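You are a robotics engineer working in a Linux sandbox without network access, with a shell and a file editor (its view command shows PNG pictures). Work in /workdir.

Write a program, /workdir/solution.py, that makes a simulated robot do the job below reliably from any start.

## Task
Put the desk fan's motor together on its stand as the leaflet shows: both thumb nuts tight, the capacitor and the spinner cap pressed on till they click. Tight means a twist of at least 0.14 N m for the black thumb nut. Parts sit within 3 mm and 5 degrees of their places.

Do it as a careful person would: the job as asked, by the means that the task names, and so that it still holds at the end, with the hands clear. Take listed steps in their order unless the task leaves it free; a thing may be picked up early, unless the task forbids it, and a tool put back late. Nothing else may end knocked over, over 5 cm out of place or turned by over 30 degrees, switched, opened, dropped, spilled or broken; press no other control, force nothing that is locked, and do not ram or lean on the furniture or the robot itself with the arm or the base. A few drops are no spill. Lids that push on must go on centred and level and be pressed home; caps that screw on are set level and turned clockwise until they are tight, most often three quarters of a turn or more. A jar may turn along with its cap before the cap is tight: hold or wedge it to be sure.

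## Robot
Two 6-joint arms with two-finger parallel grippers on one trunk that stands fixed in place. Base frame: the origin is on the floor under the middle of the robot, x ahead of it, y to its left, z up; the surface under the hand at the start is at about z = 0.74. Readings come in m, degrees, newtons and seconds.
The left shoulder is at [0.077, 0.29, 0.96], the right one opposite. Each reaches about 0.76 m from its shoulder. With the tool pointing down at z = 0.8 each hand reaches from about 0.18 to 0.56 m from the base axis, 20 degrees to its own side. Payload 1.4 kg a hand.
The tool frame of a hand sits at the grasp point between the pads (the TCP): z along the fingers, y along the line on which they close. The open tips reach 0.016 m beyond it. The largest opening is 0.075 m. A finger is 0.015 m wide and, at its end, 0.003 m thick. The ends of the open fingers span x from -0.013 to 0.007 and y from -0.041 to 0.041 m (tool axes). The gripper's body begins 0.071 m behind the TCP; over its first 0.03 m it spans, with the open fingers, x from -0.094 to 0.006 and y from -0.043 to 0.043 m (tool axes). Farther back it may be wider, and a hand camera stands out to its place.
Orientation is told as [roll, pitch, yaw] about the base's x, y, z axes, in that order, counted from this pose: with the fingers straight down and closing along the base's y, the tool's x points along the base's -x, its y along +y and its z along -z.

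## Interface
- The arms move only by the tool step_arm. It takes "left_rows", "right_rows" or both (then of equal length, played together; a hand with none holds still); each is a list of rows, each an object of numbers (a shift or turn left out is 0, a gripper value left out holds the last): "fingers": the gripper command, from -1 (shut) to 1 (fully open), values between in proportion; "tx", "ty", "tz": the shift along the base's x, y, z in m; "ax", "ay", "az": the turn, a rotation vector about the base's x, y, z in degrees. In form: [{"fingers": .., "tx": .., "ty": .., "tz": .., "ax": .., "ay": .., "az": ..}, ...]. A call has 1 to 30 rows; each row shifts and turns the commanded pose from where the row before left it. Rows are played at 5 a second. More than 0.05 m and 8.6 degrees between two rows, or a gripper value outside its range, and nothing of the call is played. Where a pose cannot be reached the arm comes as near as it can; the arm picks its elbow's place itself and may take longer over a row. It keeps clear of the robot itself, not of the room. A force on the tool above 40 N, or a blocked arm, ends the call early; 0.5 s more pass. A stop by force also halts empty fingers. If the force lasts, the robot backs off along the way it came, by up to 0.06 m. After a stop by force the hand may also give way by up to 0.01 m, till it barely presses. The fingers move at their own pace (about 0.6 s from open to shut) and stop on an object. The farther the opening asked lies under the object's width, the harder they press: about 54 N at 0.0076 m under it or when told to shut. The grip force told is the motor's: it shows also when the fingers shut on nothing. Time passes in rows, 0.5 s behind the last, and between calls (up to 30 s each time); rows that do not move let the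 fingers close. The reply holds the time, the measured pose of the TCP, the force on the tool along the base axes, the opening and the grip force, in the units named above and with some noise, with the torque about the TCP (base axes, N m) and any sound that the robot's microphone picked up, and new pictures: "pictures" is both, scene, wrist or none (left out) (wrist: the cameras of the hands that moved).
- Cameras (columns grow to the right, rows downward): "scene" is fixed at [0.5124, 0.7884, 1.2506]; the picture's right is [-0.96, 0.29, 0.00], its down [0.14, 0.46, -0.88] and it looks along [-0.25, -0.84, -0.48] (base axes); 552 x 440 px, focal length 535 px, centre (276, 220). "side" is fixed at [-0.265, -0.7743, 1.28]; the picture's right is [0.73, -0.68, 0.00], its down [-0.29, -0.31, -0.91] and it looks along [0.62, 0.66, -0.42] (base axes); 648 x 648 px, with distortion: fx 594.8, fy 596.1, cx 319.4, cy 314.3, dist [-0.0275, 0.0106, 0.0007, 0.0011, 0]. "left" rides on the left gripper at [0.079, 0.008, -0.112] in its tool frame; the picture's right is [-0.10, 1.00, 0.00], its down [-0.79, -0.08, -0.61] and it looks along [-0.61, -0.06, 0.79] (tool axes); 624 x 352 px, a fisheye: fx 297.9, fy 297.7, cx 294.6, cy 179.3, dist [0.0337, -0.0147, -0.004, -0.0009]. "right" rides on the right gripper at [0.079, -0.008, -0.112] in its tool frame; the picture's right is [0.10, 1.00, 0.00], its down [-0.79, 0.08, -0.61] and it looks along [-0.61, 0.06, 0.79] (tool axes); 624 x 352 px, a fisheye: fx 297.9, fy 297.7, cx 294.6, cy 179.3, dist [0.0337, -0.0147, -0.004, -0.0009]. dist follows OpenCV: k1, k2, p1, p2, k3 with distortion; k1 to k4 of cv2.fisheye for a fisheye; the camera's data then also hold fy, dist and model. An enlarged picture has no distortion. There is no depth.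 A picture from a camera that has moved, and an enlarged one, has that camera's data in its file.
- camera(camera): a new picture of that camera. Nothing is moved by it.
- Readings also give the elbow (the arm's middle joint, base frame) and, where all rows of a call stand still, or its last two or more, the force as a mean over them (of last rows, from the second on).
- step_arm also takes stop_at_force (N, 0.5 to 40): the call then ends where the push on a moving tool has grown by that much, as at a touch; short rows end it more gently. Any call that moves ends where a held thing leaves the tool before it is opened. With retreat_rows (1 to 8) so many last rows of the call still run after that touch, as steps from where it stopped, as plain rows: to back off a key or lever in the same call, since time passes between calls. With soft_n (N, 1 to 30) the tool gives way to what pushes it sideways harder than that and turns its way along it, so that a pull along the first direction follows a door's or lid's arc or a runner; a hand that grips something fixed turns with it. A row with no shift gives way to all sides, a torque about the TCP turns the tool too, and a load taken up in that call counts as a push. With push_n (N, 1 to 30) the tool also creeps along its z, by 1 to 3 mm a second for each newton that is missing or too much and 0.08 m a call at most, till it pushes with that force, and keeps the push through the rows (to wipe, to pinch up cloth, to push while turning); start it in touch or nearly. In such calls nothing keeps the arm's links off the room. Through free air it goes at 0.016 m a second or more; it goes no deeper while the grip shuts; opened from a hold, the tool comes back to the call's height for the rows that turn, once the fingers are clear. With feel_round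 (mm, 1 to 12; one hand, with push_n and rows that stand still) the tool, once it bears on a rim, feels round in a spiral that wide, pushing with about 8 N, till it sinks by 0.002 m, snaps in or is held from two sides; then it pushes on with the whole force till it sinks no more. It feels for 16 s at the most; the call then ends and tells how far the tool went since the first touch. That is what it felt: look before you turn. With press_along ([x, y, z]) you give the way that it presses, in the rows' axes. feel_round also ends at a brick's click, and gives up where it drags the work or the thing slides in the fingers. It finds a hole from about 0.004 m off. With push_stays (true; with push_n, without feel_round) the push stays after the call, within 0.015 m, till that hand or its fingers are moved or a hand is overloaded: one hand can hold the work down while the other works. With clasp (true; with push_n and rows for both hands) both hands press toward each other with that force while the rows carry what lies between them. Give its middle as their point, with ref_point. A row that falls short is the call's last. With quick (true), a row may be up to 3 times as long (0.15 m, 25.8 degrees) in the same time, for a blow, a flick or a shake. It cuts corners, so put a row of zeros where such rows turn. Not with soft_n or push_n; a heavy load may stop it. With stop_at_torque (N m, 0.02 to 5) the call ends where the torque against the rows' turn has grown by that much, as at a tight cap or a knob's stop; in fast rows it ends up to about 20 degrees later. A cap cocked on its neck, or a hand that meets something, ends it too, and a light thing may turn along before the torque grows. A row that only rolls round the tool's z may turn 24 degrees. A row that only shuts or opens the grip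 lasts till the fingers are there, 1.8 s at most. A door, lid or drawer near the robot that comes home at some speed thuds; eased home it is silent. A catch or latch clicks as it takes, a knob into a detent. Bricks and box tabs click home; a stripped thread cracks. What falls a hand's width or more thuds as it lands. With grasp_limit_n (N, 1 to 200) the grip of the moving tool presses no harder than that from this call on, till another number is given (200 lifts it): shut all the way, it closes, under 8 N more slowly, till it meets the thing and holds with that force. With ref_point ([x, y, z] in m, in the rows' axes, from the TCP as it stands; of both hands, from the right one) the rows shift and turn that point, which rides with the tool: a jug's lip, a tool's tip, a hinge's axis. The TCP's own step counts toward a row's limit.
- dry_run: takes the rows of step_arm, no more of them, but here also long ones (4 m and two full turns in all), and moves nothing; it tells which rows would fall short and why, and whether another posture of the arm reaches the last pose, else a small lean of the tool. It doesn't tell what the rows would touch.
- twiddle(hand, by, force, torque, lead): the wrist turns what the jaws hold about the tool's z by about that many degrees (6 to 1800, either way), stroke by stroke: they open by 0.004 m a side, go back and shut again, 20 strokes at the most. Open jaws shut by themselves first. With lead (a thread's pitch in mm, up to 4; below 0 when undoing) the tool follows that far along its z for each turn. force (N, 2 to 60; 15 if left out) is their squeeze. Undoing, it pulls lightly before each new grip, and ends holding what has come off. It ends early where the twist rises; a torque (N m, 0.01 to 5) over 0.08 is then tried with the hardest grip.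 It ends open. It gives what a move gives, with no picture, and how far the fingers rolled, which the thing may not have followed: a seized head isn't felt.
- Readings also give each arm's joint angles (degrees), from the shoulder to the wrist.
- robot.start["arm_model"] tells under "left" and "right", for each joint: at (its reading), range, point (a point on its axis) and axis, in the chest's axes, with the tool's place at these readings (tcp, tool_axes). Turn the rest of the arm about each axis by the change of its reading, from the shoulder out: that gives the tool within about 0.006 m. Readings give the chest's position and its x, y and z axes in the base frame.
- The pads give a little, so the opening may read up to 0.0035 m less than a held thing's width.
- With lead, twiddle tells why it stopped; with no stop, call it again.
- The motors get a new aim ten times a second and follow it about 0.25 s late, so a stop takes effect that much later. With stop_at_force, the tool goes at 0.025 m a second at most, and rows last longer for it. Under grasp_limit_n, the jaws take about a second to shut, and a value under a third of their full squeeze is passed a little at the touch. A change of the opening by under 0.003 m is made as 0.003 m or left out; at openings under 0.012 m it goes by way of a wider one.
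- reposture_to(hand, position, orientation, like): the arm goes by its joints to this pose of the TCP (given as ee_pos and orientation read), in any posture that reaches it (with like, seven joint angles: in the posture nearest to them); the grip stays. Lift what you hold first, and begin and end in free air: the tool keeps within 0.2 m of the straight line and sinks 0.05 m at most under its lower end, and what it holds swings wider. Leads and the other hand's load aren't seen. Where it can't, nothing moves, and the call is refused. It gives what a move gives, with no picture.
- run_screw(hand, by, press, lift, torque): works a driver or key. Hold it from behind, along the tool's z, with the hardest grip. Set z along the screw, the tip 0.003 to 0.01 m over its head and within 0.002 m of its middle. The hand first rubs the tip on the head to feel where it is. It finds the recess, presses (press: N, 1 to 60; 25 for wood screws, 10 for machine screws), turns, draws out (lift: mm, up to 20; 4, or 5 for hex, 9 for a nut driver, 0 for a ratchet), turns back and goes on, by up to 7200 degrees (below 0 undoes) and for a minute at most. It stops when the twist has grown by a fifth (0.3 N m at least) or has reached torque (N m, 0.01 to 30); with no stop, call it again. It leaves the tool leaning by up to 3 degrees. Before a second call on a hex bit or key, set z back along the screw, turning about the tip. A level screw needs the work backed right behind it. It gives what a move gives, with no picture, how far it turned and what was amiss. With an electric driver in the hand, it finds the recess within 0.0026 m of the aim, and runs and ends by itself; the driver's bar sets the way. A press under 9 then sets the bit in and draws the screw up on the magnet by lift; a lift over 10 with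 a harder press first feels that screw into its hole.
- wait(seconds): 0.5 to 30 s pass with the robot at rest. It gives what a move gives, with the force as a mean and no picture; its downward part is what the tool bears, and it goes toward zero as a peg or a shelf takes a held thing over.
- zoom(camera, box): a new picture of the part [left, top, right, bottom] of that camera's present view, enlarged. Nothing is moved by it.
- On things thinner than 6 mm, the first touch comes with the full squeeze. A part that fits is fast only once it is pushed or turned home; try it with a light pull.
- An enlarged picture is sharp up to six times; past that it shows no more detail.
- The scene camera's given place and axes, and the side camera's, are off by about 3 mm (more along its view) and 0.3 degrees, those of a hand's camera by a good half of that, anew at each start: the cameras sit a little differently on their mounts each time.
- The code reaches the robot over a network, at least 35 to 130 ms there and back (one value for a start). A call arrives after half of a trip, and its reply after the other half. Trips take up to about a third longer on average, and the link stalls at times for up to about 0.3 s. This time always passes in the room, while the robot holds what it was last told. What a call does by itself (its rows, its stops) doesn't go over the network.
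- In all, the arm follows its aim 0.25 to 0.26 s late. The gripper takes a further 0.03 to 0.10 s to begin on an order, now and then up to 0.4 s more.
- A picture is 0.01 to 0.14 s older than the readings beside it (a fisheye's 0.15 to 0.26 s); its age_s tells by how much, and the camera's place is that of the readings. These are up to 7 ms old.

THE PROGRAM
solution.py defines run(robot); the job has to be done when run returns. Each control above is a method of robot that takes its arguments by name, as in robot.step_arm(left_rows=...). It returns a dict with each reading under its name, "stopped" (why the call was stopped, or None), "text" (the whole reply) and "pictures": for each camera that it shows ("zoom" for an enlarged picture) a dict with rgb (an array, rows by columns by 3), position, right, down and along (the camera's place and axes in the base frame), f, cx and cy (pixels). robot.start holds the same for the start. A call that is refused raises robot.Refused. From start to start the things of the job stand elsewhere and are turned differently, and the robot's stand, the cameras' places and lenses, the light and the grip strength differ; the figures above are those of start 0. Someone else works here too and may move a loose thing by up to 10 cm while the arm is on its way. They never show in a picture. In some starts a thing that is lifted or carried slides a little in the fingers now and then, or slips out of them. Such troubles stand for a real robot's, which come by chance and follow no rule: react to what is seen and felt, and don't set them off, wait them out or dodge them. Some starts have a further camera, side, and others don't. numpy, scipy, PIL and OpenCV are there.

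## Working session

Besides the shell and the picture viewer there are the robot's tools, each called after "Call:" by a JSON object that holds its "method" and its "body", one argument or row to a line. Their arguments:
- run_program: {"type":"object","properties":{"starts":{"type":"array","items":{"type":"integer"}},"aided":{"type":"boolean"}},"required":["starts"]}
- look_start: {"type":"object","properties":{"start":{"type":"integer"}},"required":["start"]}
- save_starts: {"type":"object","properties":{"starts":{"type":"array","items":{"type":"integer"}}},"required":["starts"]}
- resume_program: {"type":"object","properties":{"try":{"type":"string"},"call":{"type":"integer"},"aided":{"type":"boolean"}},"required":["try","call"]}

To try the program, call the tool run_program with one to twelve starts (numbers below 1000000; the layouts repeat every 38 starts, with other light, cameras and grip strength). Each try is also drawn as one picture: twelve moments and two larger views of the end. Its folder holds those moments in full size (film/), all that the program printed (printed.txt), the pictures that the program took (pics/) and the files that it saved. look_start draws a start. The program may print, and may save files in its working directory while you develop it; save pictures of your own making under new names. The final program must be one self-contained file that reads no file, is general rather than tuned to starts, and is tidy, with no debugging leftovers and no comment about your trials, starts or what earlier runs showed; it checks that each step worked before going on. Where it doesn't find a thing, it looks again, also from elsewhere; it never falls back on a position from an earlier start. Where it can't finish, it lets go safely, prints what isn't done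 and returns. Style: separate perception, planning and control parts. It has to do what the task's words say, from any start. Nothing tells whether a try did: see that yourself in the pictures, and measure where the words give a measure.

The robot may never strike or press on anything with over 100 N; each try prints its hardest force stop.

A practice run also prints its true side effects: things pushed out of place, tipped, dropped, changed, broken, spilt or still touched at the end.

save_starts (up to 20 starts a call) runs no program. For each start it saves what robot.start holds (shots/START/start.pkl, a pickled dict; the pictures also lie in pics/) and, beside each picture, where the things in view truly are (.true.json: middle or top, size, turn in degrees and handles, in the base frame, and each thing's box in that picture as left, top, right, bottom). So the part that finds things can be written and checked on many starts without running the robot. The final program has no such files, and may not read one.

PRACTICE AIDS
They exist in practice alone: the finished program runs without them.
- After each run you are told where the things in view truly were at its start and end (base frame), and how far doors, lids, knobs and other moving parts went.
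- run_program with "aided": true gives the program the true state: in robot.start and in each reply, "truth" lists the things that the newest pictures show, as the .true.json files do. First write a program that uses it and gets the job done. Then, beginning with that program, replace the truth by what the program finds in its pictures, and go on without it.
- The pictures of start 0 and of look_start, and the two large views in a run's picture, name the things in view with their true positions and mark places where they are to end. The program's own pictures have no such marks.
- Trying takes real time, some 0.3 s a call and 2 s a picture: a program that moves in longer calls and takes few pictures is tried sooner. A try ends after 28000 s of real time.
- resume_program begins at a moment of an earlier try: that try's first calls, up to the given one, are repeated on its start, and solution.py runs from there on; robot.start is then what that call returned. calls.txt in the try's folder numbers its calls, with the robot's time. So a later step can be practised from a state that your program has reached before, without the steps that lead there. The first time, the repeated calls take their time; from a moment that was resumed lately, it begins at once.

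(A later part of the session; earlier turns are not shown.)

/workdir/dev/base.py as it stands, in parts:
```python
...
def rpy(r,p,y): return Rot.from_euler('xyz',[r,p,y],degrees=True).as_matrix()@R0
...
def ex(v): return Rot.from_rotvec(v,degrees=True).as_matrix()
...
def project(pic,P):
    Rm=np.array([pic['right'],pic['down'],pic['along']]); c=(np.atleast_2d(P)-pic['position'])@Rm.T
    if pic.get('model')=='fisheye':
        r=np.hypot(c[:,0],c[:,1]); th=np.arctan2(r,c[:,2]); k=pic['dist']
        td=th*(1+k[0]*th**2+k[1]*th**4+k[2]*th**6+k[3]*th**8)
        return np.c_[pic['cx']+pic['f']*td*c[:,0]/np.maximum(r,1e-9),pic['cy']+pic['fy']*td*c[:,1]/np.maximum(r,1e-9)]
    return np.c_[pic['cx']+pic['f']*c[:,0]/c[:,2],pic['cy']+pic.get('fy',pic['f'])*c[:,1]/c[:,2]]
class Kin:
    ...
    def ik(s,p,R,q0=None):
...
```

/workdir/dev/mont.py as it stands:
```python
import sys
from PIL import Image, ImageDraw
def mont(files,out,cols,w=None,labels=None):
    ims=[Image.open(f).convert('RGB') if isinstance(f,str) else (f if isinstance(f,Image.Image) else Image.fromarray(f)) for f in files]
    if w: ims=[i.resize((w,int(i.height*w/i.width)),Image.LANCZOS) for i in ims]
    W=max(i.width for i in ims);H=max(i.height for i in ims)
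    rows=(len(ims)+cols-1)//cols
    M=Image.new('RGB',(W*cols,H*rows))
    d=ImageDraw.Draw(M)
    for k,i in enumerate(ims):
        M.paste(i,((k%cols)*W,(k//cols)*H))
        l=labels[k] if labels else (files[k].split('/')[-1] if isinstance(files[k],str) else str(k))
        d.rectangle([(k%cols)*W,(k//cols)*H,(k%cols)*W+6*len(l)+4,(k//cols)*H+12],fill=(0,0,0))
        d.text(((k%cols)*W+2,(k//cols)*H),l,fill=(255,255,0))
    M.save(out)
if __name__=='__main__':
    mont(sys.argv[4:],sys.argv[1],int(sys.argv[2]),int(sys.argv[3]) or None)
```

```bash
cd /workdir && mkdir -p src && cat > src/00_head.py <<'E'
"""Puts the desk fan's motor together on its stand, in the order of the leaflet.

The parts of the program, from top to bottom:
  geometry    rotations and rigid poses (4 x 4 matrices, metres)
  shapes      the stand, the parts and the hand as convex solids with round holes
  perception  finds the parts by colour and fits their shapes to the edges in the pictures
  arm model   kinematics, and the error of the readings as learnt from the pictures
  planning    chooses views, grasps and paths that are in reach and clear
  control     moves the arms and takes the pictures
  the job     the steps of the leaflet, each checked before the next
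"""
import itertools

import cv2
import numpy as np
from scipy.spatial import ConvexHull
from scipy.spatial.transform import Rotation

MM = 0.001
UP = np.array([0.0, 0.0, 1.0])


# ======================================================================================
# Geometry
# ======================================================================================

def unit(v):
    v = np.asarray(v, float)
    return v / np.maximum(np.linalg.norm(v, axis=-1, keepdims=True), 1e-12)


def turn(vector):
    """Rotation matrix of a rotation vector in radians."""
    return cv2.Rodrigues(np.asarray(vector, float).reshape(3, 1))[0]


def turn_vector(rotation):
    return Rotation.from_matrix(rotation).as_rotvec()


def about(axis, degrees):
    return turn(unit(axis) * np.radians(degrees))


def yawed(degrees):
    return about(UP, degrees)


def swing(a, b):
    """The smallest rotation that takes direction a to direction b."""
    a, b = unit(a), unit(b)
    axis = np.cross(a, b)
    if np.linalg.norm(axis) < 1e-9:
        axis = np.cross(a, np.eye(3)[np.argmin(np.abs(a))])
    return about(axis, angle_between(a, b))


def angle_between(a, b):
    return float(np.degrees(np.arccos(np.clip(unit(a) @ unit(b), -1, 1))))


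def heading(v):
    return float(np.degrees(np.arctan2(v[1], v[0])))


def wrap(degrees, period=360.0):
    return (degrees + period / 2) % period - period / 2


def pose(position=(0, 0, 0), rotation=None):
    out = np.eye(4)
    out[:3, 3] = position
    if rotation is not None:
        out[:3, :3] = rotation
    return out


def inverse(T):
    return pose(-T[:3, :3].T @ T[:3, 3], T[:3, :3].T)


def carry(T, points):
    return np.asarray(points, float) @ T[:3, :3].T + T[:3, 3]


def shifted(T, shift):
    return pose(T[:3, 3] + shift, T[:3, :3])


def nudged(T, twist):
    """T shifted by twist[:3] and turned about its own origin by twist[3:]."""
    return pose(T[:3, 3] + twist[:3], turn(twist[3:]) @ T[:3, :3])


def twist_between(A, B):
    """The twist with nudged(A, twist) == B."""
    return np.r_[B[:3, 3] - A[:3, 3], turn_vector(B[:3, :3] @ A[:3, :3].T)]


def tilt_of(T):
    return angle_between(T[:3, 2], UP)


E
cat > src/10_solid.py <<'E'
# ======================================================================================
# Shapes
# ======================================================================================

class Solid:
    """A convex body, given by points in mm, with round holes (x, y, radius) along z.

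    It keeps points on its edges with the normals of the two faces that meet there. An edge
    shows in a picture where it is sharp or where it lies on the outline. A solid of weight 0
    only hides what is behind it.
    """

    def __init__(self, points, holes=(), weight=1.0, spacing=1.5):
        points = np.asarray(points, float) * MM
        hull = ConvexHull(points)
        self.corners = points[hull.vertices]
        self.planes = hull.equations[np.unique(hull.equations.round(6) + 0.0, axis=0, return_index=True)[1]]
        self.holes = np.array(holes, float).reshape(-1, 3) * MM
        self.centre = (points.min(0) + points.max(0)) / 2
        self.radius = np.linalg.norm(points - self.centre, axis=1).max()
        self.weight = weight
        normals = hull.equations[:, :3]
        lines = []
        for face, (triangle, neighbours) in enumerate(zip(hull.simplices, hull.neighbors)):
            for k, other in enumerate(neighbours):
                if other > face and normals[face] @ normals[other] < 1 - 1e-8:
                    lines.append((points[triangle[k - 1]], points[triangle[k - 2]], normals[face], normals[other]))
        for x, y, r in self.holes:
            count = int(np.clip(r / MM * 6, 20, 60))
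            for side, z in ((1, points[:, 2].max()), (-1, points[:, 2].min())):
                rim = ring(r * (1 + 3.3 / count ** 2), z, x, y, count)
                for a, b in zip(rim, np.roll(rim, 1, axis=0)):
                    lines.append((a, b, side * UP, unit([x, y, z] - (a + b) / 2)))
        rows = []
        for a, b, first, second in lines if weight else []:
            length = np.linalg.norm(b - a)
            count = int(np.ceil(length / (spacing * MM)))
            rows += [np.r_[a + (b - a) * (k + 0.5) / count, (b - a) / length, first, second, weight * length / count]
                     for k in range(count)]
        self.edges = np.array(rows).reshape(-1, 13)

    def blocks(self, points, eye):
        """Whether the body stands between each point and the eye."""
        rays = eye - points
        lengths = np.linalg.norm(rays, axis=1)
        rays = rays / lengths[:, None]
        result = np.zeros(len(points), bool)
        near = np.flatnonzero(np.linalg.norm(np.cross(self.centre - points, rays), axis=1) < self.radius)
        if len(near) == 0:
            return result
        start, rays = points[near], rays[near]
        slope = rays @ self.planes[:, :3].T
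        height = start @ self.planes[:, :3].T + self.planes[:, 3] + 0.08 * MM
        reach = -height / np.where(np.abs(slope) < 1e-9, 1e-9, slope)
        enter = np.maximum(np.where(slope < -1e-9, reach, -np.inf).max(1), 0.0)
        leave = np.minimum(np.where(slope >= -1e-9, reach, np.inf).min(1), lengths[near])
        hit = leave > enter
        leave = np.where(hit, leave, enter)
        for x, y, r in self.holes:
            ends = [np.linalg.norm((start + rays * t[:, None])[:, :2] - (x, y), axis=1) for t in (enter, leave)]
            hit &= np.maximum(*ends) > r + 0.08 * MM
        result[near] = hit
        return result

    def distance(self, points):
        """A lower bound of each point's distance from the body; negative inside."""
        return (points @ self.planes[:, :3].T + self.planes[:, 3]).max(1)


class Shape:
    """A rigid thing made of solids."""

    def __init__(self, solids):
        self.solids = list(solids)
        self.corners = np.vstack([s.corners for s in self.solids])
        edges = np.vstack([s.edges for s in self.solids])
        self.points, self.tangents = edges[:, 0:3], edges[:, 3:6]
        self.first, self.second, self.lengths = edges[:, 6:9], edges[:, 9:12], edges[:, 12]
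        self.sharp = np.einsum("ij,ij->i", self.first, self.second) < 0.75

    def blocks(self, points, eye):
        hidden = np.zeros(len(points), bool)
        for solid in self.solids:
            free = np.flatnonzero(~hidden)
            hidden[free] = solid.blocks(points[free], eye)
        return hidden

    def distance(self, points):
        return np.min([solid.distance(points) for solid in self.solids], axis=0)

    def edges_seen_from(self, eye):
        """Indices of the edge points that show from the eye (given in the shape's own frame)."""
        rays = eye - self.points
        first = np.einsum("ij,ij->i", rays, self.first) > 0
        second = np.einsum("ij,ij->i", rays, self.second) > 0
        index = np.flatnonzero((first != second) | (self.sharp & first))
        return index[~self.blocks(self.points[index], eye)]


def ring(radius, z, x=0.0, y=0.0, count=36):
    angles = (np.arange(count) + 0.5) * 2 * np.pi / count
    return np.c_[x + radius * np.cos(angles), y + radius * np.sin(angles), np.full(count, z)]


def lathe(profile, x=0.0, y=0.0, bore=0.0, count=36, **options):
    """A round solid from (radius, z) pairs."""
    points = np.vstack([ring(r * (1 + 3.3 / count ** 2), z, x, y, count) for r, z in profile])
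    return Solid(points, [(x, y, bore)] if bore else (), **options)


def cylinder(radius, bottom, top, x=0.0, y=0.0, **options):
    return lathe([(radius, bottom), (radius, top)], x, y, **options)


def box(xs, ys, zs, **options):
    return Solid(list(itertools.product(xs, ys, zs)), **options)


def slab(half, corner, bottom, top, **options):
    """A square plate with rounded corners."""
    spots = itertools.product((corner - half, half - corner), repeat=2)
    return Solid(np.vstack([ring(corner * 1.008, z, x, y, 24) for x, y in spots for z in (bottom, top)]), **options)


def rounded_box(xs, ys, zs, radius, **options):
    ball = np.vstack([ring(np.cos(a), np.sin(a), count=12) for a in np.radians(np.arange(-75, 76, 30))])
    ball = radius * ball / np.abs(ball).max(0)
    spots = itertools.product(*[(low + radius, high - radius) for low, high in (xs, ys, zs)])
    return Solid(np.vstack([ball + spot for spot in spots]), **options)


E
cat > dev/tri.py <<'E'
import sys,json,cv2,numpy as np
from scipy.optimize import least_squares
sys.path.insert(0,'dev')
from base import *
def load(f):
    d=json.load(open(f+'.json')); return {k:(np.array(v) if isinstance(v,list) else v) for k,v in d.items()}
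P='runs/005_start0/pics/'
# names: c1 (+x,-y) c2 (+x,+y) c3(-x,+y) c4(-x,-y)
obs={'runs/004_start0/pics/063_zoom':dict(cA=(68,54),cB=(446,167),cC=(360,397),cD=(52,331),pA=(145,179),pC=(253,339),sB=(287,263),sD=(101,369),seat=(205,256),k1=(337,233),k2=(389,244),k3=(379,275),k4=(310,329),k5=(357,339)),
P+'005_zoom':dict(cB=(152,176),cC=(501,95),cA=(259,510),pC=(426,334),pA=(305,477),sB=(265,447),sD=(450,547),seat=(360,391)),
P+'008_zoom':dict(cB=(240,125),cC=(597,230),cA=(153,418),cD=(396,466),pC=(423,390),pA=(238,438),sB=(272,493),sD=(364,579),seat=(326,386)),
P+'015_zoom':dict(cB=(464,193),cC=(341,402),pA=(89,287),pC=(225,403),sB=(283,443),sD=(84,524),seat=(161,320)),
P+'018_zoom':dict(cB=(472,285),cC=(260,467),pA=(183,141),pC=(200,374),sB=(333,349),sD=(57,361),seat=(192,250)),
}
pics={k:load(k) for k in obs}
names=['pA','pC','sB','sD','seat']
fix=dict(cA=(-72.5,-55,12),cB=(72.5,-55,12),cC=(72.5,55,12),cD=(-72.5,55,12))
fix=dict(cA=(-72.5,55,11),cB=(72.5,55,11),cC=(72.5,-55,11),cD=(-72.5,-55,11))
Rs=ex([0,0,69]);ts=np.array([0.4,-0.017,0.74])
def res(x):
    pts=dict(fix); pts.update({n:x[3*i:3*i+3] for i,n in enumerate(names)}); out=[]
    for j,(k,o) in enumerate(obs.items()):
        d=x[15+6*j:21+6*j]
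        for n,u in o.items():
            if n in pts: out+=list(project(pics[k],ex(d[3:])@Rs@np.array(pts[n])/1000+ts+d[:3]/1000)[0]-u)
        out+=list(d*0.02)
    return np.array(out)
x=least_squares(res,np.r_[np.tile([0,0,40.],5),np.zeros(30)]).x
print(np.abs(res(x)).max());print(x[:15].reshape(-1,3));print(x[15:].reshape(-1,6))
d=x[15:21];pic=pics['runs/004_start0/pics/063_zoom']
for n in ['k1','k2','k3','k4','k5']:
    u=obs['runs/004_start0/pics/063_zoom'][n]
    f=lambda p: project(pic,ex(d[3:])@Rs@np.r_[p,20]/1000+ts+d[:3]/1000)[0]-u
    print(n,least_squares(f,[0,0]).x)
E
python3 dev/tri.py
```

```text
1.126951446857447
[[-38.6769  25.785   34.665 ]
 [ 13.0476 -26.2327  34.7468]
 [ 12.6602  25.6403  84.3671]
 [-39.1023 -25.9639  83.9051]
 [-12.8894  -0.2135  21.9465]]
[[  4.9939 -29.066    5.168   -4.8473  -3.7272  -0.5676]
 [  4.0229 -30.6071   6.3381  -4.2877  -3.261   -0.9056]
 [ 12.1563 -21.2098  15.782   -3.1297  -4.9713  -0.434 ]
 [ -2.2196 -36.9414  12.2454  -4.8428  -1.7036  -0.5712]
 [  6.2295 -30.0782   5.0278  -4.9142  -2.7416  -0.2565]]
k1 [36.4861 21.2595]
k2 [58.5718 22.3927]
k3 [58.919   8.8791]
k4 [ 37.3058 -22.1575]
k5 [ 59.1077 -21.7163]
```

```bash
cd /workdir && cat > src/20_fit.py <<'E'
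# ======================================================================================
# Perception
# ======================================================================================

class Picture:
    """A picture with its lens and the pose of its camera (x right, y down, z ahead)."""

    def __init__(self, data):
        self.rgb = data.get("rgb")
        axes = np.array([data["right"], data["down"], data["along"]], float).T
        self.pose = pose(data["position"], Rotation.from_matrix(axes).as_matrix())
        self.focal = np.array([data["f"], data.get("fy", data["f"])], float)
        self.centre = np.array([data["cx"], data["cy"]], float) - 0.5
        self.fisheye = data.get("model") == "fisheye"
        self.dist = np.array(data.get("dist", np.zeros(5)), float)
        self.size = np.array(self.rgb.shape[1::-1])
        self.blockers = []
        self._gradients = {}

    @property
    def eye(self):
        return self.pose[:3, 3]

    def _bend(self, r):
        """Distance from the picture's centre, in focal lengths, of a ray r = tan(angle) off the axis."""
        k = self.dist
        if self.fisheye:
            a = np.arctan(r)
            return a * (1 + k[0] * a ** 2 + k[1] * a ** 4 + k[2] * a ** 6 + k[3] * a ** 8)
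        return r * (1 + k[0] * r ** 2 + k[1] * r ** 4)

    def project(self, points):
        local = (np.atleast_2d(points) - self.eye) @ self.pose[:3, :3]
        flat = local[:, :2] / np.maximum(local[:, 2:], 1e-4)
        r = np.maximum(np.linalg.norm(flat, axis=1, keepdims=True), 1e-9)
        return self.centre + self.focal * flat * self._bend(r) / r

    def rays(self, pixels):
        flat = (np.atleast_2d(pixels) - self.centre) / self.focal
        bent = np.maximum(np.linalg.norm(flat, axis=1, keepdims=True), 1e-9)
        table = np.tan(np.linspace(0, 1.4, 4000))
        r = np.interp(bent, self._bend(table), table)
        return unit(np.c_[flat * r / bent, np.ones(len(flat))]) @ self.pose[:3, :3].T

    def at_height(self, pixels, z):
        """Where the rays through these pixels meet the level z."""
        rays = self.rays(pixels)
        return self.eye + rays * (z - self.eye[2]) / np.minimum(rays[:, 2:], -0.02)

    def contains(self, pixels, margin=2):
        return np.all((pixels >= margin) & (pixels <= self.size - 1 - margin), axis=1)

    def pixels_per_metre(self, point):
        across = unit(np.cross(point - self.eye, self.pose[:3, 1]))
        return float(np.linalg.norm(np.diff(self.project([point, point + MM * across]), axis=0)) / MM)

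    def hidden(self, points, others=()):
        """Whether the hands or the other things, as (shape, pose), hide these points."""
        result = np.zeros(len(points), bool)
        for shape, T in list(self.blockers) + list(others):
            back = inverse(T)
            result |= shape.blocks(carry(back, points), carry(back, self.eye))
        return result

    def gradients(self, blur=1.0):
        """Products of the colour gradients (xx, xy, yy), in units of the picture's grain."""
        if blur not in self._gradients:
            image = cv2.GaussianBlur(np.sqrt(self.rgb.astype(np.float32) + 12), (0, 0), blur)
            gx = cv2.Scharr(image, cv2.CV_32F, 1, 0, scale=1 / 32)
            gy = cv2.Scharr(image, cv2.CV_32F, 0, 1, scale=1 / 32)
            tensor = np.dstack([(gx * gx).sum(2), (gx * gy).sum(2), (gy * gy).sum(2)])
            grain = max(np.percentile(tensor[::3, ::3, 0] + tensor[::3, ::3, 2], 35), (0.025 / blur) ** 2)
            self._gradients[blur] = (tensor / grain).astype(np.float32)
        return self._gradients[blur]


def edge_strength(tensor, normals):
    """From 0 to 1: how clearly the picture has an edge across these normals. Also the plain gradient."""
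    nx, ny = normals[..., 0], normals[..., 1]
    across = np.maximum(tensor[..., 0] * nx * nx + 2 * tensor[..., 1] * nx * ny + tensor[..., 2] * ny * ny, 1e-9)
    aligned = across / (tensor[..., 0] + tensor[..., 2] + 1e-6)
    return across / (across + 12.0) * np.clip((aligned - 0.7) / 0.2, 0, 1), np.sqrt(across)


class Outline:
    """The edges of a shape at a pose as they would show in a picture."""

    def __init__(self, picture, shape, T, others=(), most=700):
        index = shape.edges_seen_from(carry(inverse(T), picture.eye))
        pixels = picture.project(carry(T, shape.points[index]))
        whole = shape.lengths[index].sum()
        index = index[picture.contains(pixels, 3)]
        index = index[~picture.hidden(carry(T, shape.points[index]), others)]
        self.share = shape.lengths[index].sum() / max(whole, 1e-9)
        self.index = index[::1 + len(index) // most]
        self.picture, self.shape = picture, shape
        self.place(T)

    def place(self, T):
        self.points = carry(T, self.shape.points[self.index])
        self.pixels = self.picture.project(self.points)
        tangents = self.shape.tangents[self.index] @ T[:3, :3].T
        along = self.picture.project(self.points + 1e-4 * tangents) - self.pixels
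        self.normals = unit(along[:, ::-1] * (1, -1))
        self.weights = np.linalg.norm(along, axis=1) / 1e-4 * self.shape.lengths[self.index]

    def slopes(self):
        """How far each edge point moves across its edge, in pixels for a metre along each axis."""
        moved = [self.picture.project(self.points + 1e-4 * axis) - self.pixels for axis in np.eye(3)]
        return np.einsum("kij,ij->ik", np.array(moved), self.normals) / 1e-4

    def matches(self, reach, blur=1.0):
        """Offsets and strengths of the picture's edges along each normal, within reach pixels."""
        steps = np.arange(-np.ceil(reach) - 1, np.ceil(reach) + 1.1, max(0.5, blur / 2))
        grid = (self.pixels[:, None] + steps[None, :, None] * self.normals[:, None]).astype(np.float32)
        tensor = cv2.remap(self.picture.gradients(blur), grid[..., 0], grid[..., 1], cv2.INTER_LINEAR)
        strength, size = edge_strength(tensor, self.normals[:, None])
        before, here, after = size[:, :-2], size[:, 1:-1], size[:, 2:]
        peak = (here > before) & (here >= after)
        finer = 0.5 * (before - after) / np.minimum(before - 2 * here + after, -1e-9)
        strength = np.where(peak, strength[:, 1:-1] * (here / (size.max(1, keepdims=True) + 1e-9)) ** 0.3, 0)
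        offsets = steps[1:-1] + np.where(peak, finer, 0) * (steps[1] - steps[0])
        best = np.argsort(-strength, axis=1)[:, :4]
        return np.take_along_axis(offsets, best, 1), np.take_along_axis(strength, best, 1)

    def support(self, tolerance=1.2):
        """For each edge point, from 0 to 1: how well the picture bears it out."""
        offsets, strength = self.matches(3 * tolerance)
        return (strength * np.exp(-0.5 * (offsets / tolerance) ** 2)).max(1)


class Fit:
    """A pose found in pictures, how well its edges are borne out (score, 0 to 1), the share of them
    that is in view, and the information matrix of its twist."""

    def __init__(self, T, score=0.0, share=0.0, information=None):
        self.pose, self.score, self.share = T, score, share
        self.information = np.zeros((6, 6)) if information is None else information


def spread(shift, tilt, spin=None, frame=None):
    """Information matrix of a twist that is known to within shift (m), tilt and spin (degrees)."""
    turns = np.broadcast_to(tilt, 2).tolist() + [tilt if spin is None else spin]
    sigma = np.r_[np.broadcast_to(shift, 3), np.radians(turns)]
    axes = np.kron(np.eye(2), np.eye(3) if frame is None else frame)
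    return axes @ np.diag(sigma ** -2.0) @ axes.T


def fit_edges(pictures, shape, T, reach, belief=None, others=()):
    """Moves the shape from the pose T, which is up to reach (m) off, onto the edges in the pictures.

    belief is (pose, information matrix): what is known of the pose without the pictures.
    """
    believed, firmness = belief or (T, spread(0.03, 15))
    scales = [picture.pixels_per_metre(T[:3, 3]) for picture in pictures]
    widths = [max(reach * max(scales) / 2, 1.5)]
    while widths[-1] > 0.9:
        widths.append(max(widths[-1] * 0.55, 0.8))
    outlines, information = [], np.zeros((6, 6))
    for stage, widest in enumerate(widths + [0.8]):
        if stage % 2 == 0 or stage == len(widths):
            outlines = [Outline(picture, shape, T, others) for picture in pictures]
        terms = []
        for outline, scale in zip(outlines, scales):
            if len(outline.index) < 8:
                continue
            width = max(widest * scale / max(scales), 0.8)
            outline.place(T)
            slopes = outline.slopes()
            jacobian = np.c_[slopes, np.cross(outline.points - T[:3, 3], slopes)]
            terms.append((jacobian, outline.weights, width, *outline.matches(2.5 * width, 2.0 if width > 4 else 1.0)))
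        if not terms:
            return Fit(T)
        twist, lead = np.zeros(6), twist_between(T, believed)
        for _ in range(8):
            information, pull = np.zeros((6, 6)), firmness @ lead
            for jacobian, weights, width, offsets, strength in terms:
                odds = strength * np.exp(-0.5 * ((offsets - (jacobian @ twist)[:, None]) / width) ** 2)
                odds *= (weights / (12 * width ** 2) / (odds.sum(1) + 0.15))[:, None]
                information += jacobian.T @ (jacobian * odds.sum(1)[:, None])
                pull += jacobian.T @ (odds * offsets).sum(1)
            twist = np.linalg.solve(information + firmness, pull)
        T = nudged(T, twist)
    outlines = [outline for outline in outlines if len(outline.index) >= 8]
    for outline in outlines:
        outline.place(T)
    score = np.average(np.concatenate([outline.support() for outline in outlines]),
                       weights=np.concatenate([outline.weights for outline in outlines]))
    return Fit(T, float(score), max(outline.share for outline in outlines), information)


def slide_outlines(picture, shape, guesses, reach, others=(), keep=4, grain=0.5 * MM):
    """Slides the outline of each guess over the picture by up to reach (m); gives the best poses."""
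    scale = picture.pixels_per_metre(guesses[0][:3, 3])
    cell = max(2, int(round(grain * scale)))
    span = int(np.ceil(reach * scale / cell))
    tensor = picture.gradients(1.0 if cell < 4 else 2.0)
    maps = []
    for angle in np.arange(12) * np.pi / 12:
        strength, size = edge_strength(tensor, np.array([np.cos(angle), np.sin(angle)], np.float32))
        strength = cv2.dilate(strength * size / (size + 4), np.ones((cell + 1, cell + 1), np.uint8))
        strength = cv2.GaussianBlur(strength[cell // 2::cell, cell // 2::cell], (0, 0), 0.7)
        maps.append(np.pad(strength - 0.6 * cv2.blur(strength, (11, 11)), span + 1))
    found = []
    for T in guesses:
        outline = Outline(picture, shape, T, others, most=260)
        if len(outline.index) < 12:
            continue
        bins = np.round(np.arctan2(outline.normals[:, 1], outline.normals[:, 0]) * 12 / np.pi).astype(int) % 12
        total = np.zeros((2 * span + 1, 2 * span + 1), np.float32)
        for (u, v), k, weight in zip((outline.pixels // cell).astype(int) + 1, bins, outline.weights):
            total += np.float32(weight) * maps[k][v:v + 2 * span + 1, u:u + 2 * span + 1]
        v, u = np.unravel_index(total.argmax(), total.shape)
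        old, new = picture.rays(picture.project(T[:3, 3]) + [(0, 0), ((u - span) * cell, (v - span) * cell)])
        moved = pose(picture.eye + new * np.linalg.norm(T[:3, 3] - picture.eye), swing(old, new) @ T[:3, :3])
        found.append((total.max() / outline.weights.sum() * outline.share ** 0.3, moved))
    return [T for _, T in sorted(found, key=lambda item: -item[0])[:keep]]


E
cat > dev/lib.py <<'E'
import glob,json,os,sys,pickle
import numpy as np, cv2
from PIL import Image
np.set_printoptions(precision=4,suppress=True,linewidth=200)
for f in sorted(glob.glob('/workdir/src/*.py')): exec(compile(open(f).read(),f,'exec'),globals())
sys.path.insert(0,'/workdir/dev')
from mont import mont
def loadpic(f):
    f=f.replace('.png','')
    d=json.load(open(f+'.json')); d['rgb']=np.array(Image.open(f+'.png').convert('RGB')); p=Picture(d); p.name=f; return p
def draw(pic,items,k=1,crop=None):
    im=cv2.resize(pic.rgb,None,fx=k,fy=k,interpolation=cv2.INTER_CUBIC); allp=[]
    for shape,T,*oth in items:
        o=Outline(pic,shape,T,oth[0] if oth else (),most=5000)
        if len(o.index)==0: continue
        s=o.support(); allp.append(o.pixels)
        for u,q in zip(o.pixels,s):
            cv2.circle(im,tuple(int(x) for x in ((u+0.5)*k-0.5)*16),10,(0,255,0) if q>0.4 else (255,0,255),-1,cv2.LINE_AA,4)
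    if crop and allp:
        a=np.vstack(allp)*k; c=(a.min(0)+a.max(0))/2; w=int((a.max(0)-a.min(0)).max()/2+crop)
        im=cv2.getRectSubPix(im,(2*w,2*w),tuple(float(x) for x in c.round()+0.5))
    return im
E
cat > dev/ba.py <<'E'
from lib import *
def ba(build,par,pics,Ts,free,iters=6,width=(3,2,1.2,0.8,0.8,0.8),others=None):
    """build(par)->Shape ; numeric derivative of the outline through nearest edge points"""
    from scipy.spatial import cKDTree
    par=dict(par); Ts=list(Ts)
    for it in range(iters):
        sh=build(par); alt={}
        for n in free:
            p2=dict(par); p2[n]+=0.05; alt[n]=build(p2)
        D={}
        for n,s2 in alt.items():
            tr=cKDTree(np.c_[s2.points*1000,0.3*(s2.first+s2.second)])
            d,j=tr.query(np.c_[sh.points*1000,0.3*(sh.first+sh.second)])
            dv=s2.points[j]-sh.points; dv-=sh.tangents*np.sum(dv*sh.tangents,1)[:,None]
            dv[np.linalg.norm(dv,axis=1)>0.00012]=0
            D[n]=dv/0.05
        N=len(free)+6*len(pics); terms=[]; w=width[min(it,len(width)-1)]
        for i,(p,T) in enumerate(zip(pics,Ts)):
            o=Outline(p,sh,T,others[i] if others else (),most=5000); sl=o.slopes()
            J=np.zeros((len(sl),N)); J[:,len(free)+6*i:len(free)+6*i+6]=np.c_[sl,np.cross(o.points-T[:3,3],sl)]*0.001
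            for k,n in enumerate(free): J[:,k]=np.sum(sl*(D[n][o.index]@T[:3,:3].T),1)
            terms.append((J,o.weights,*o.matches(2.5*w)))
        x=np.zeros(N)
        for _ in range(12):
            H=np.eye(N)*1e-3;g=np.zeros(N); H[:len(free),:len(free)]+=np.eye(len(free))*0.3
            for J,wt,off,st in terms:
                odds=st*np.exp(-0.5*((off-(J@x)[:,None])/w)**2); odds*=(wt/(12*w*w)/(odds.sum(1)+0.15))[:,None]
                H+=J.T@(J*odds.sum(1)[:,None]); g+=J.T@(odds*off).sum(1)
            x=np.linalg.solve(H,g)
        for k,n in enumerate(free): par[n]+=x[k]
        Ts=[nudged(T,0.001*x[len(free)+6*i:len(free)+6*i+6]) for i,T in enumerate(Ts)]
    sd=np.sqrt(np.diag(np.linalg.inv(H)))
    print(' '.join(f'{n}={par[n]:.2f}({sd[k]:.2f})' for k,n in enumerate(free)))
    return par,Ts
E
cat > dev/m_stand.py <<'E'
from ba import *
import time
par=dict(x0=-59.5,x1=85.5,hy=55,pz=12,pr=2,sh=31,sc=5,sz=15,wz=20,wi=27.5,wo=29.5,wl=22,po=26,pR=5,pt=35,sr=2.5,st=86,R=11.5,Ri=7.5,Rz=22,cx=61,co=11,ci=8,cy=22,cyi=19,ca=9,cz=20)
def build(p):
    globals().update({'_'+k:v for k,v in p.items()})
    S=[rounded_box((_x0,_x1),(-_hy,_hy),(0,_pz),_pr),slab(_sh,_sc,_pz,_sz),cylinder(_R,_sz,_Rz,bore=_Ri,count=48)]
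    for s in(1,-1):
        S+=[box((s*_wi,s*_wo),(-_wl,_wl),(_sz,_wz)),box((-_wl,_wl),(s*_wi,s*_wo),(_sz,_wz))]
        S+=[cylinder(_pR,_sz,_pt,s*_po,t*_po) for t in (1,-1)]
        S+=[lathe([(_sr,_pt)]+[(_sr*np.cos(a),_st-_sr+_sr*np.sin(a)) for a in np.radians([0,20,40,60,80])],s*_po,s*_po,count=24)]
        S+=[box((_cx-_co,_cx+_co),(s*_cyi,s*_cy),(_pz,_cz))]+[box((_cx+t*_ci,_cx+t*_co),(s*_ca,s*_cyi),(_pz,_cz)) for t in (1,-1)]
    return Shape(S)
if __name__=='__main__':
    P='runs/005_start0/pics/'
    pics=[loadpic(f) for f in ['runs/004_start0/pics/063_zoom']+[P+n+'_zoom' for n in ['005','008','011','015','018','022']]]
    t=time.time();sh=build(par);print(time.time()-t,len(sh.points))
    Ts=[]
    for p in pics:
        T=pose([0.4,-0.017,0.74],yawed(69))@pose([-0.013,0,0])
        gs=[pose(p.eye+(T[:3,3]-p.eye)*s,yawed(a)@T[:3,:3]) for s in (0.92,0.96,1,1.04,1.08) for a in (-4,0,4)]
        t=time.time();c=slide_outlines(p,sh,gs,0.045,grain=0.001);t1=time.time()
        fs=[fit_edges([p],sh,g,0.004) for g in c]; print([round(f.score,2) for f in fs],t1-t,time.time()-t1)
        Ts.append(max(fs,key=lambda f:f.score).pose)
    free=[k for k in par if k not in('hy','st')]
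    par,Ts=ba(build,par,pics,Ts,free,iters=8,width=(3,3,2,2,1.2,0.8))
    sh=build(par)
    mont([draw(p,[(sh,T)],2,20) for p,T in zip(pics,Ts)][1:5],'v/m1.png',2,900)
    pickle.dump((par,Ts),open('dev/stand.pkl','wb'))
E
python3 dev/m_stand.py
```

```text
0.25421929359436035 8454
[0.58, 0.59, 0.58, 0.58] 0.4611203670501709 0.2977888584136963
[0.59, 0.6, 0.6, 0.59] 0.36437416076660156 0.32224082946777344
[0.6, 0.59, 0.59, 0.59] 0.3919062614440918 0.36847829818725586
[0.57, 0.57, 0.57, 0.57] 0.39999842643737793 0.3709585666656494
[0.56, 0.56, 0.56, 0.56] 0.37720632553100586 0.4418754577636719
[0.52, 0.52, 0.52, 0.52] 0.3837411403656006 0.4216752052307129
[0.58, 0.57, 0.58, 0.58] 0.430711030960083 0.3357393741607666
x0=-60.08(0.05) x1=85.48(0.04) pz=12.89(0.08) pr=3.49(0.12) sh=31.41(0.03) sc=5.83(0.16) sz=16.12(0.06) wz=22.22(0.06) wi=31.25(0.03) wo=31.22(0.03) wl=21.20(0.08) po=25.69(0.02) pR=5.18(0.02) pt=35.58(0.07) sr=2.39(0.02) R=12.01(0.03) Ri=7.90(0.04) Rz=23.48(0.07) cx=60.46(0.04) co=10.83(0.03) ci=7.90(0.04) cy=21.94(0.03) cyi=18.99(0.04) ca=9.15(0.05) cz=19.25(0.06)
```

View /workdir/v/m1.png

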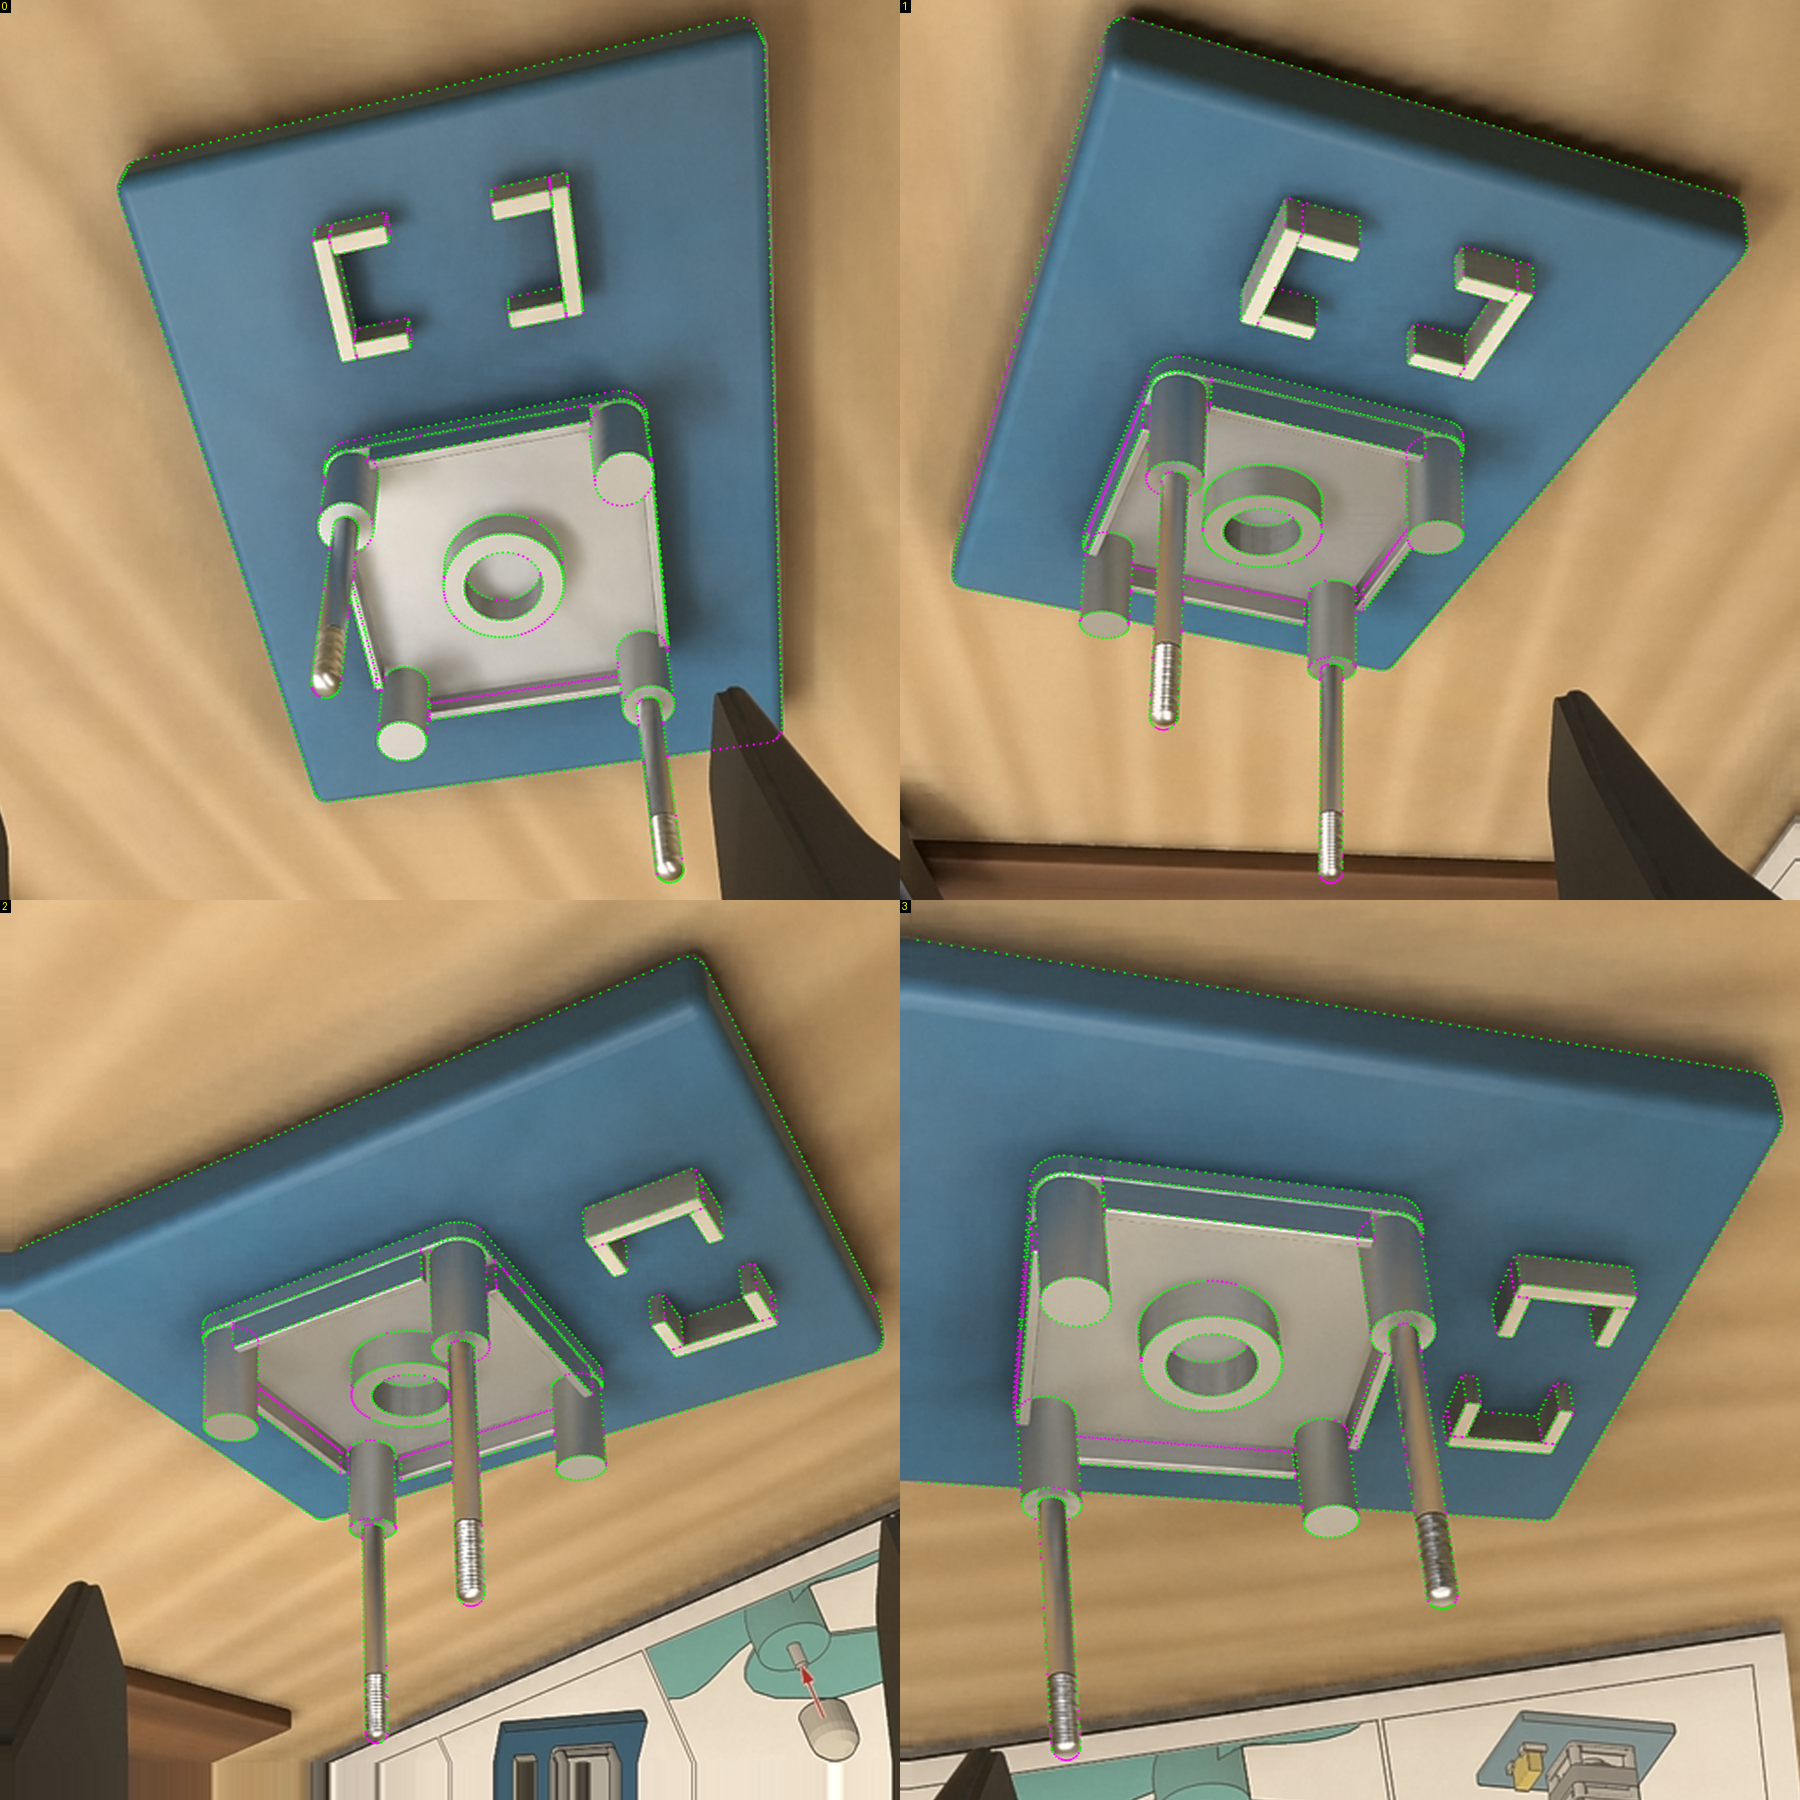

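```bash
cd /workdir && cat > dev/m_stand2.py <<'E'
from m_stand import *
P='runs/005_start0/pics/'
pics=[loadpic(f) for f in ['runs/004_start0/pics/063_zoom']+[P+n+'_zoom' for n in ['005','008','011','015','018','022']]]
par,Ts=pickle.load(open('dev/stand.pkl','rb'))
par.update(x0=-60,x1=85,hy=55,pz=12,pr=3,sh=31,sc=5.5,sz=15,wz=21,wi=29,wo=31,wl=21,po=25.5,pR=5,pt=35,sr=2.4,st=85,R=12,Ri=7.8,Rz=23,cx=60,co=10.8,ci=7.8,cy=21.8,cyi=18.8,ca=9,cz=18.5)
sh=build(par)
Ts=[fit_edges([p],sh,T,0.002).pose for p,T in zip(pics,Ts)]
par,Ts=ba(build,par,pics,Ts,[k for k in par if k not in('x0','pz')],iters=7,width=(2,2,1.2,0.8))
pickle.dump((par,Ts),open('dev/stand2.pkl','wb'))
E
python3 dev/m_stand2.py
```

```text
x1=85.27(0.08) hy=54.90(0.05) pr=2.73(0.10) sh=31.02(0.04) sc=4.70(0.18) sz=15.56(0.04) wz=21.56(0.04) wi=29.42(0.03) wo=31.20(0.03) wl=21.01(0.06) po=25.65(0.03) pR=5.16(0.02) pt=35.02(0.05) sr=2.39(0.02) st=84.93(0.13) R=11.98(0.03) Ri=7.90(0.04) Rz=22.94(0.05) cx=60.33(0.07) co=10.78(0.03) ci=7.91(0.04) cy=21.86(0.04) cyi=19.00(0.04) ca=9.14(0.05) cz=18.70(0.04)
```

```bash
cd /workdir && cat > dev/err0.py <<'E'
from lib import *
import base
P='runs/005_start0/pics/'
pics=[loadpic(f) for f in ['runs/004_start0/pics/063_zoom']+[P+n+'_zoom' for n in ['005','008','011','015','018','022']]]
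par,Ts=pickle.load(open('dev/stand2.pkl','rb'))
L=pickle.load(open('runs/005_start0/log.pkl','rb')); L4=pickle.load(open('runs/004_start0/log.pkl','rb'))
K=base.Kin(L[0][3]['arm_model']['left'])
reps=[L4[53][3]]+[L[n][3] for n in (2,5,8,11,14,17)]
W=pose([0.4,-0.017,0.74],yawed(69))@pose([-0.0125,0,0])
for p,T,r in zip(pics,Ts,reps):
    tool=pose(r['left_ee_pos'],base.rpy(*r['left_orientation']))
    true=W@inverse(T)@tool
    q=np.array(r['left_joint angles'])[K.J]
    q1,e1=K.ik(tool[:3,3],tool[:3,:3],q); q2,e2=K.ik(true[:3,3],true[:3,:3],q)
    tw=twist_between(tool,true)
    print(q,'dq',(q2-q1).round(2),(q1-q).round(2),'dp',(tw[:3]*1000).round(1),'dr',np.degrees(tw[3:]).round(1),'tool',np.degrees(tool[:3,:3].T@tw[3:]).round(1))
    print((inverse(tool)@p.pose)[:3].ravel())
E
python3 dev/err0.py
```

```text
[40.1 50.5 50.8 77.5 89.6 39.9] dq [-1.59  5.75 -8.96  8.57  1.09 -1.01] [-0.05 -0.01  0.12 -0.07 -0.06 -0.05] dp [ 4.3 17.2 -3.8] dr [4.3 3.5 0.6] tool [-4.3  3.5 -0.6]
[-0.0966 -0.7863 -0.6103  0.0796  0.9953 -0.0769 -0.0585  0.0081 -0.0009 -0.6131  0.79   -0.1129]
[ 40.7  41.7  61.   74.8  80.5 -78.3] dq [-1.76  4.69 -6.67  7.4   1.01 -1.09] [ 0.01 -0.05  0.11 -0.11  0.02 -0.02] dp [ 5.  17.9 -5.2] dr [4.1 3.4 0.7] tool [ 4.8  2.  -1.5]
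[-0.0979 -0.7873 -0.6088  0.0788  0.9952 -0.0781 -0.0591  0.007  -0.0011 -0.6116  0.7911 -0.1126]
[ 23.1  18.1 101.8  45.4  58.4 -62.9] dq [-1.14  4.73 -5.01  6.68  0.74 -1.08] [ 0.04 -0.08  0.1  -0.01  0.03  0.1 ] dp [  0.5  10.7 -10.2] dr [3.1 5.1 0.4] tool [ 3.9  3.1 -3.2]
[-0.0985 -0.7865 -0.6096  0.0792  0.9951 -0.0784 -0.0597  0.0072 -0.0009 -0.6126  0.7904 -0.113 ]
[ 42.4  -5.9 135.6  10.9  87.9  -2. ] dq [-3.48  3.53 -1.67  3.64 -1.48 -2.1 ] [-0.03 -0.01  0.08 -0.02  0.    0.05] dp [  5.3  18.6 -16.4] dr [3.6 4.1 0.9] tool [-0.3  5.4 -1. ]
[-0.0981 -0.7864 -0.6099  0.0792  0.9952 -0.0779 -0.0596  0.0077 -0.0007 -0.6128  0.7903 -0.113 ]
[ 62.8  16.8 103.1  42.  120.2  57.4] dq [-2.79  1.31 -0.12  2.46  0.   -2.58] [-0.    0.08 -0.11  0.05  0.05  0.07] dp [10.1 22.5 -9.5] dr [4.7 1.8 0.6] tool [-4.2  1.9  2.1]
[-0.0972 -0.7862 -0.6103  0.0794  0.9953 -0.0762 -0.0604  0.0086  0.001  -0.6133  0.7899 -0.1132]
[45.4 45.5 54.9 76.5 99.9 74.9] dq [-1.46  4.35 -6.14  6.9   0.95 -1.13] [ 0.03  0.08 -0.2   0.06  0.02  0.  ] dp [ 3.6 17.2 -6.3] dr [4.4 3.1 0.4] tool [-5.4  0.5  0.6]
[-0.097  -0.7862 -0.6103  0.0788  0.9953 -0.0742 -0.0625  0.0084  0.0038 -0.6135  0.7897 -0.1134]
[44.  31.5 89.3 39.9 90.  -1. ] dq [-1.77  3.34 -3.64  5.7   0.34 -1.3 ] [-0.    0.08 -0.04  0.07 -0.03  0.05] dp [ 3.4 17.8 -9.6] dr [4.2 3.5 0.6] tool [-0.7  5.4 -0.4]
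[-0.0975 -0.7855 -0.6111  0.0799  0.9952 -0.0782 -0.0582  0.0079 -0.002  -0.6139  0.7894 -0.1131]
```

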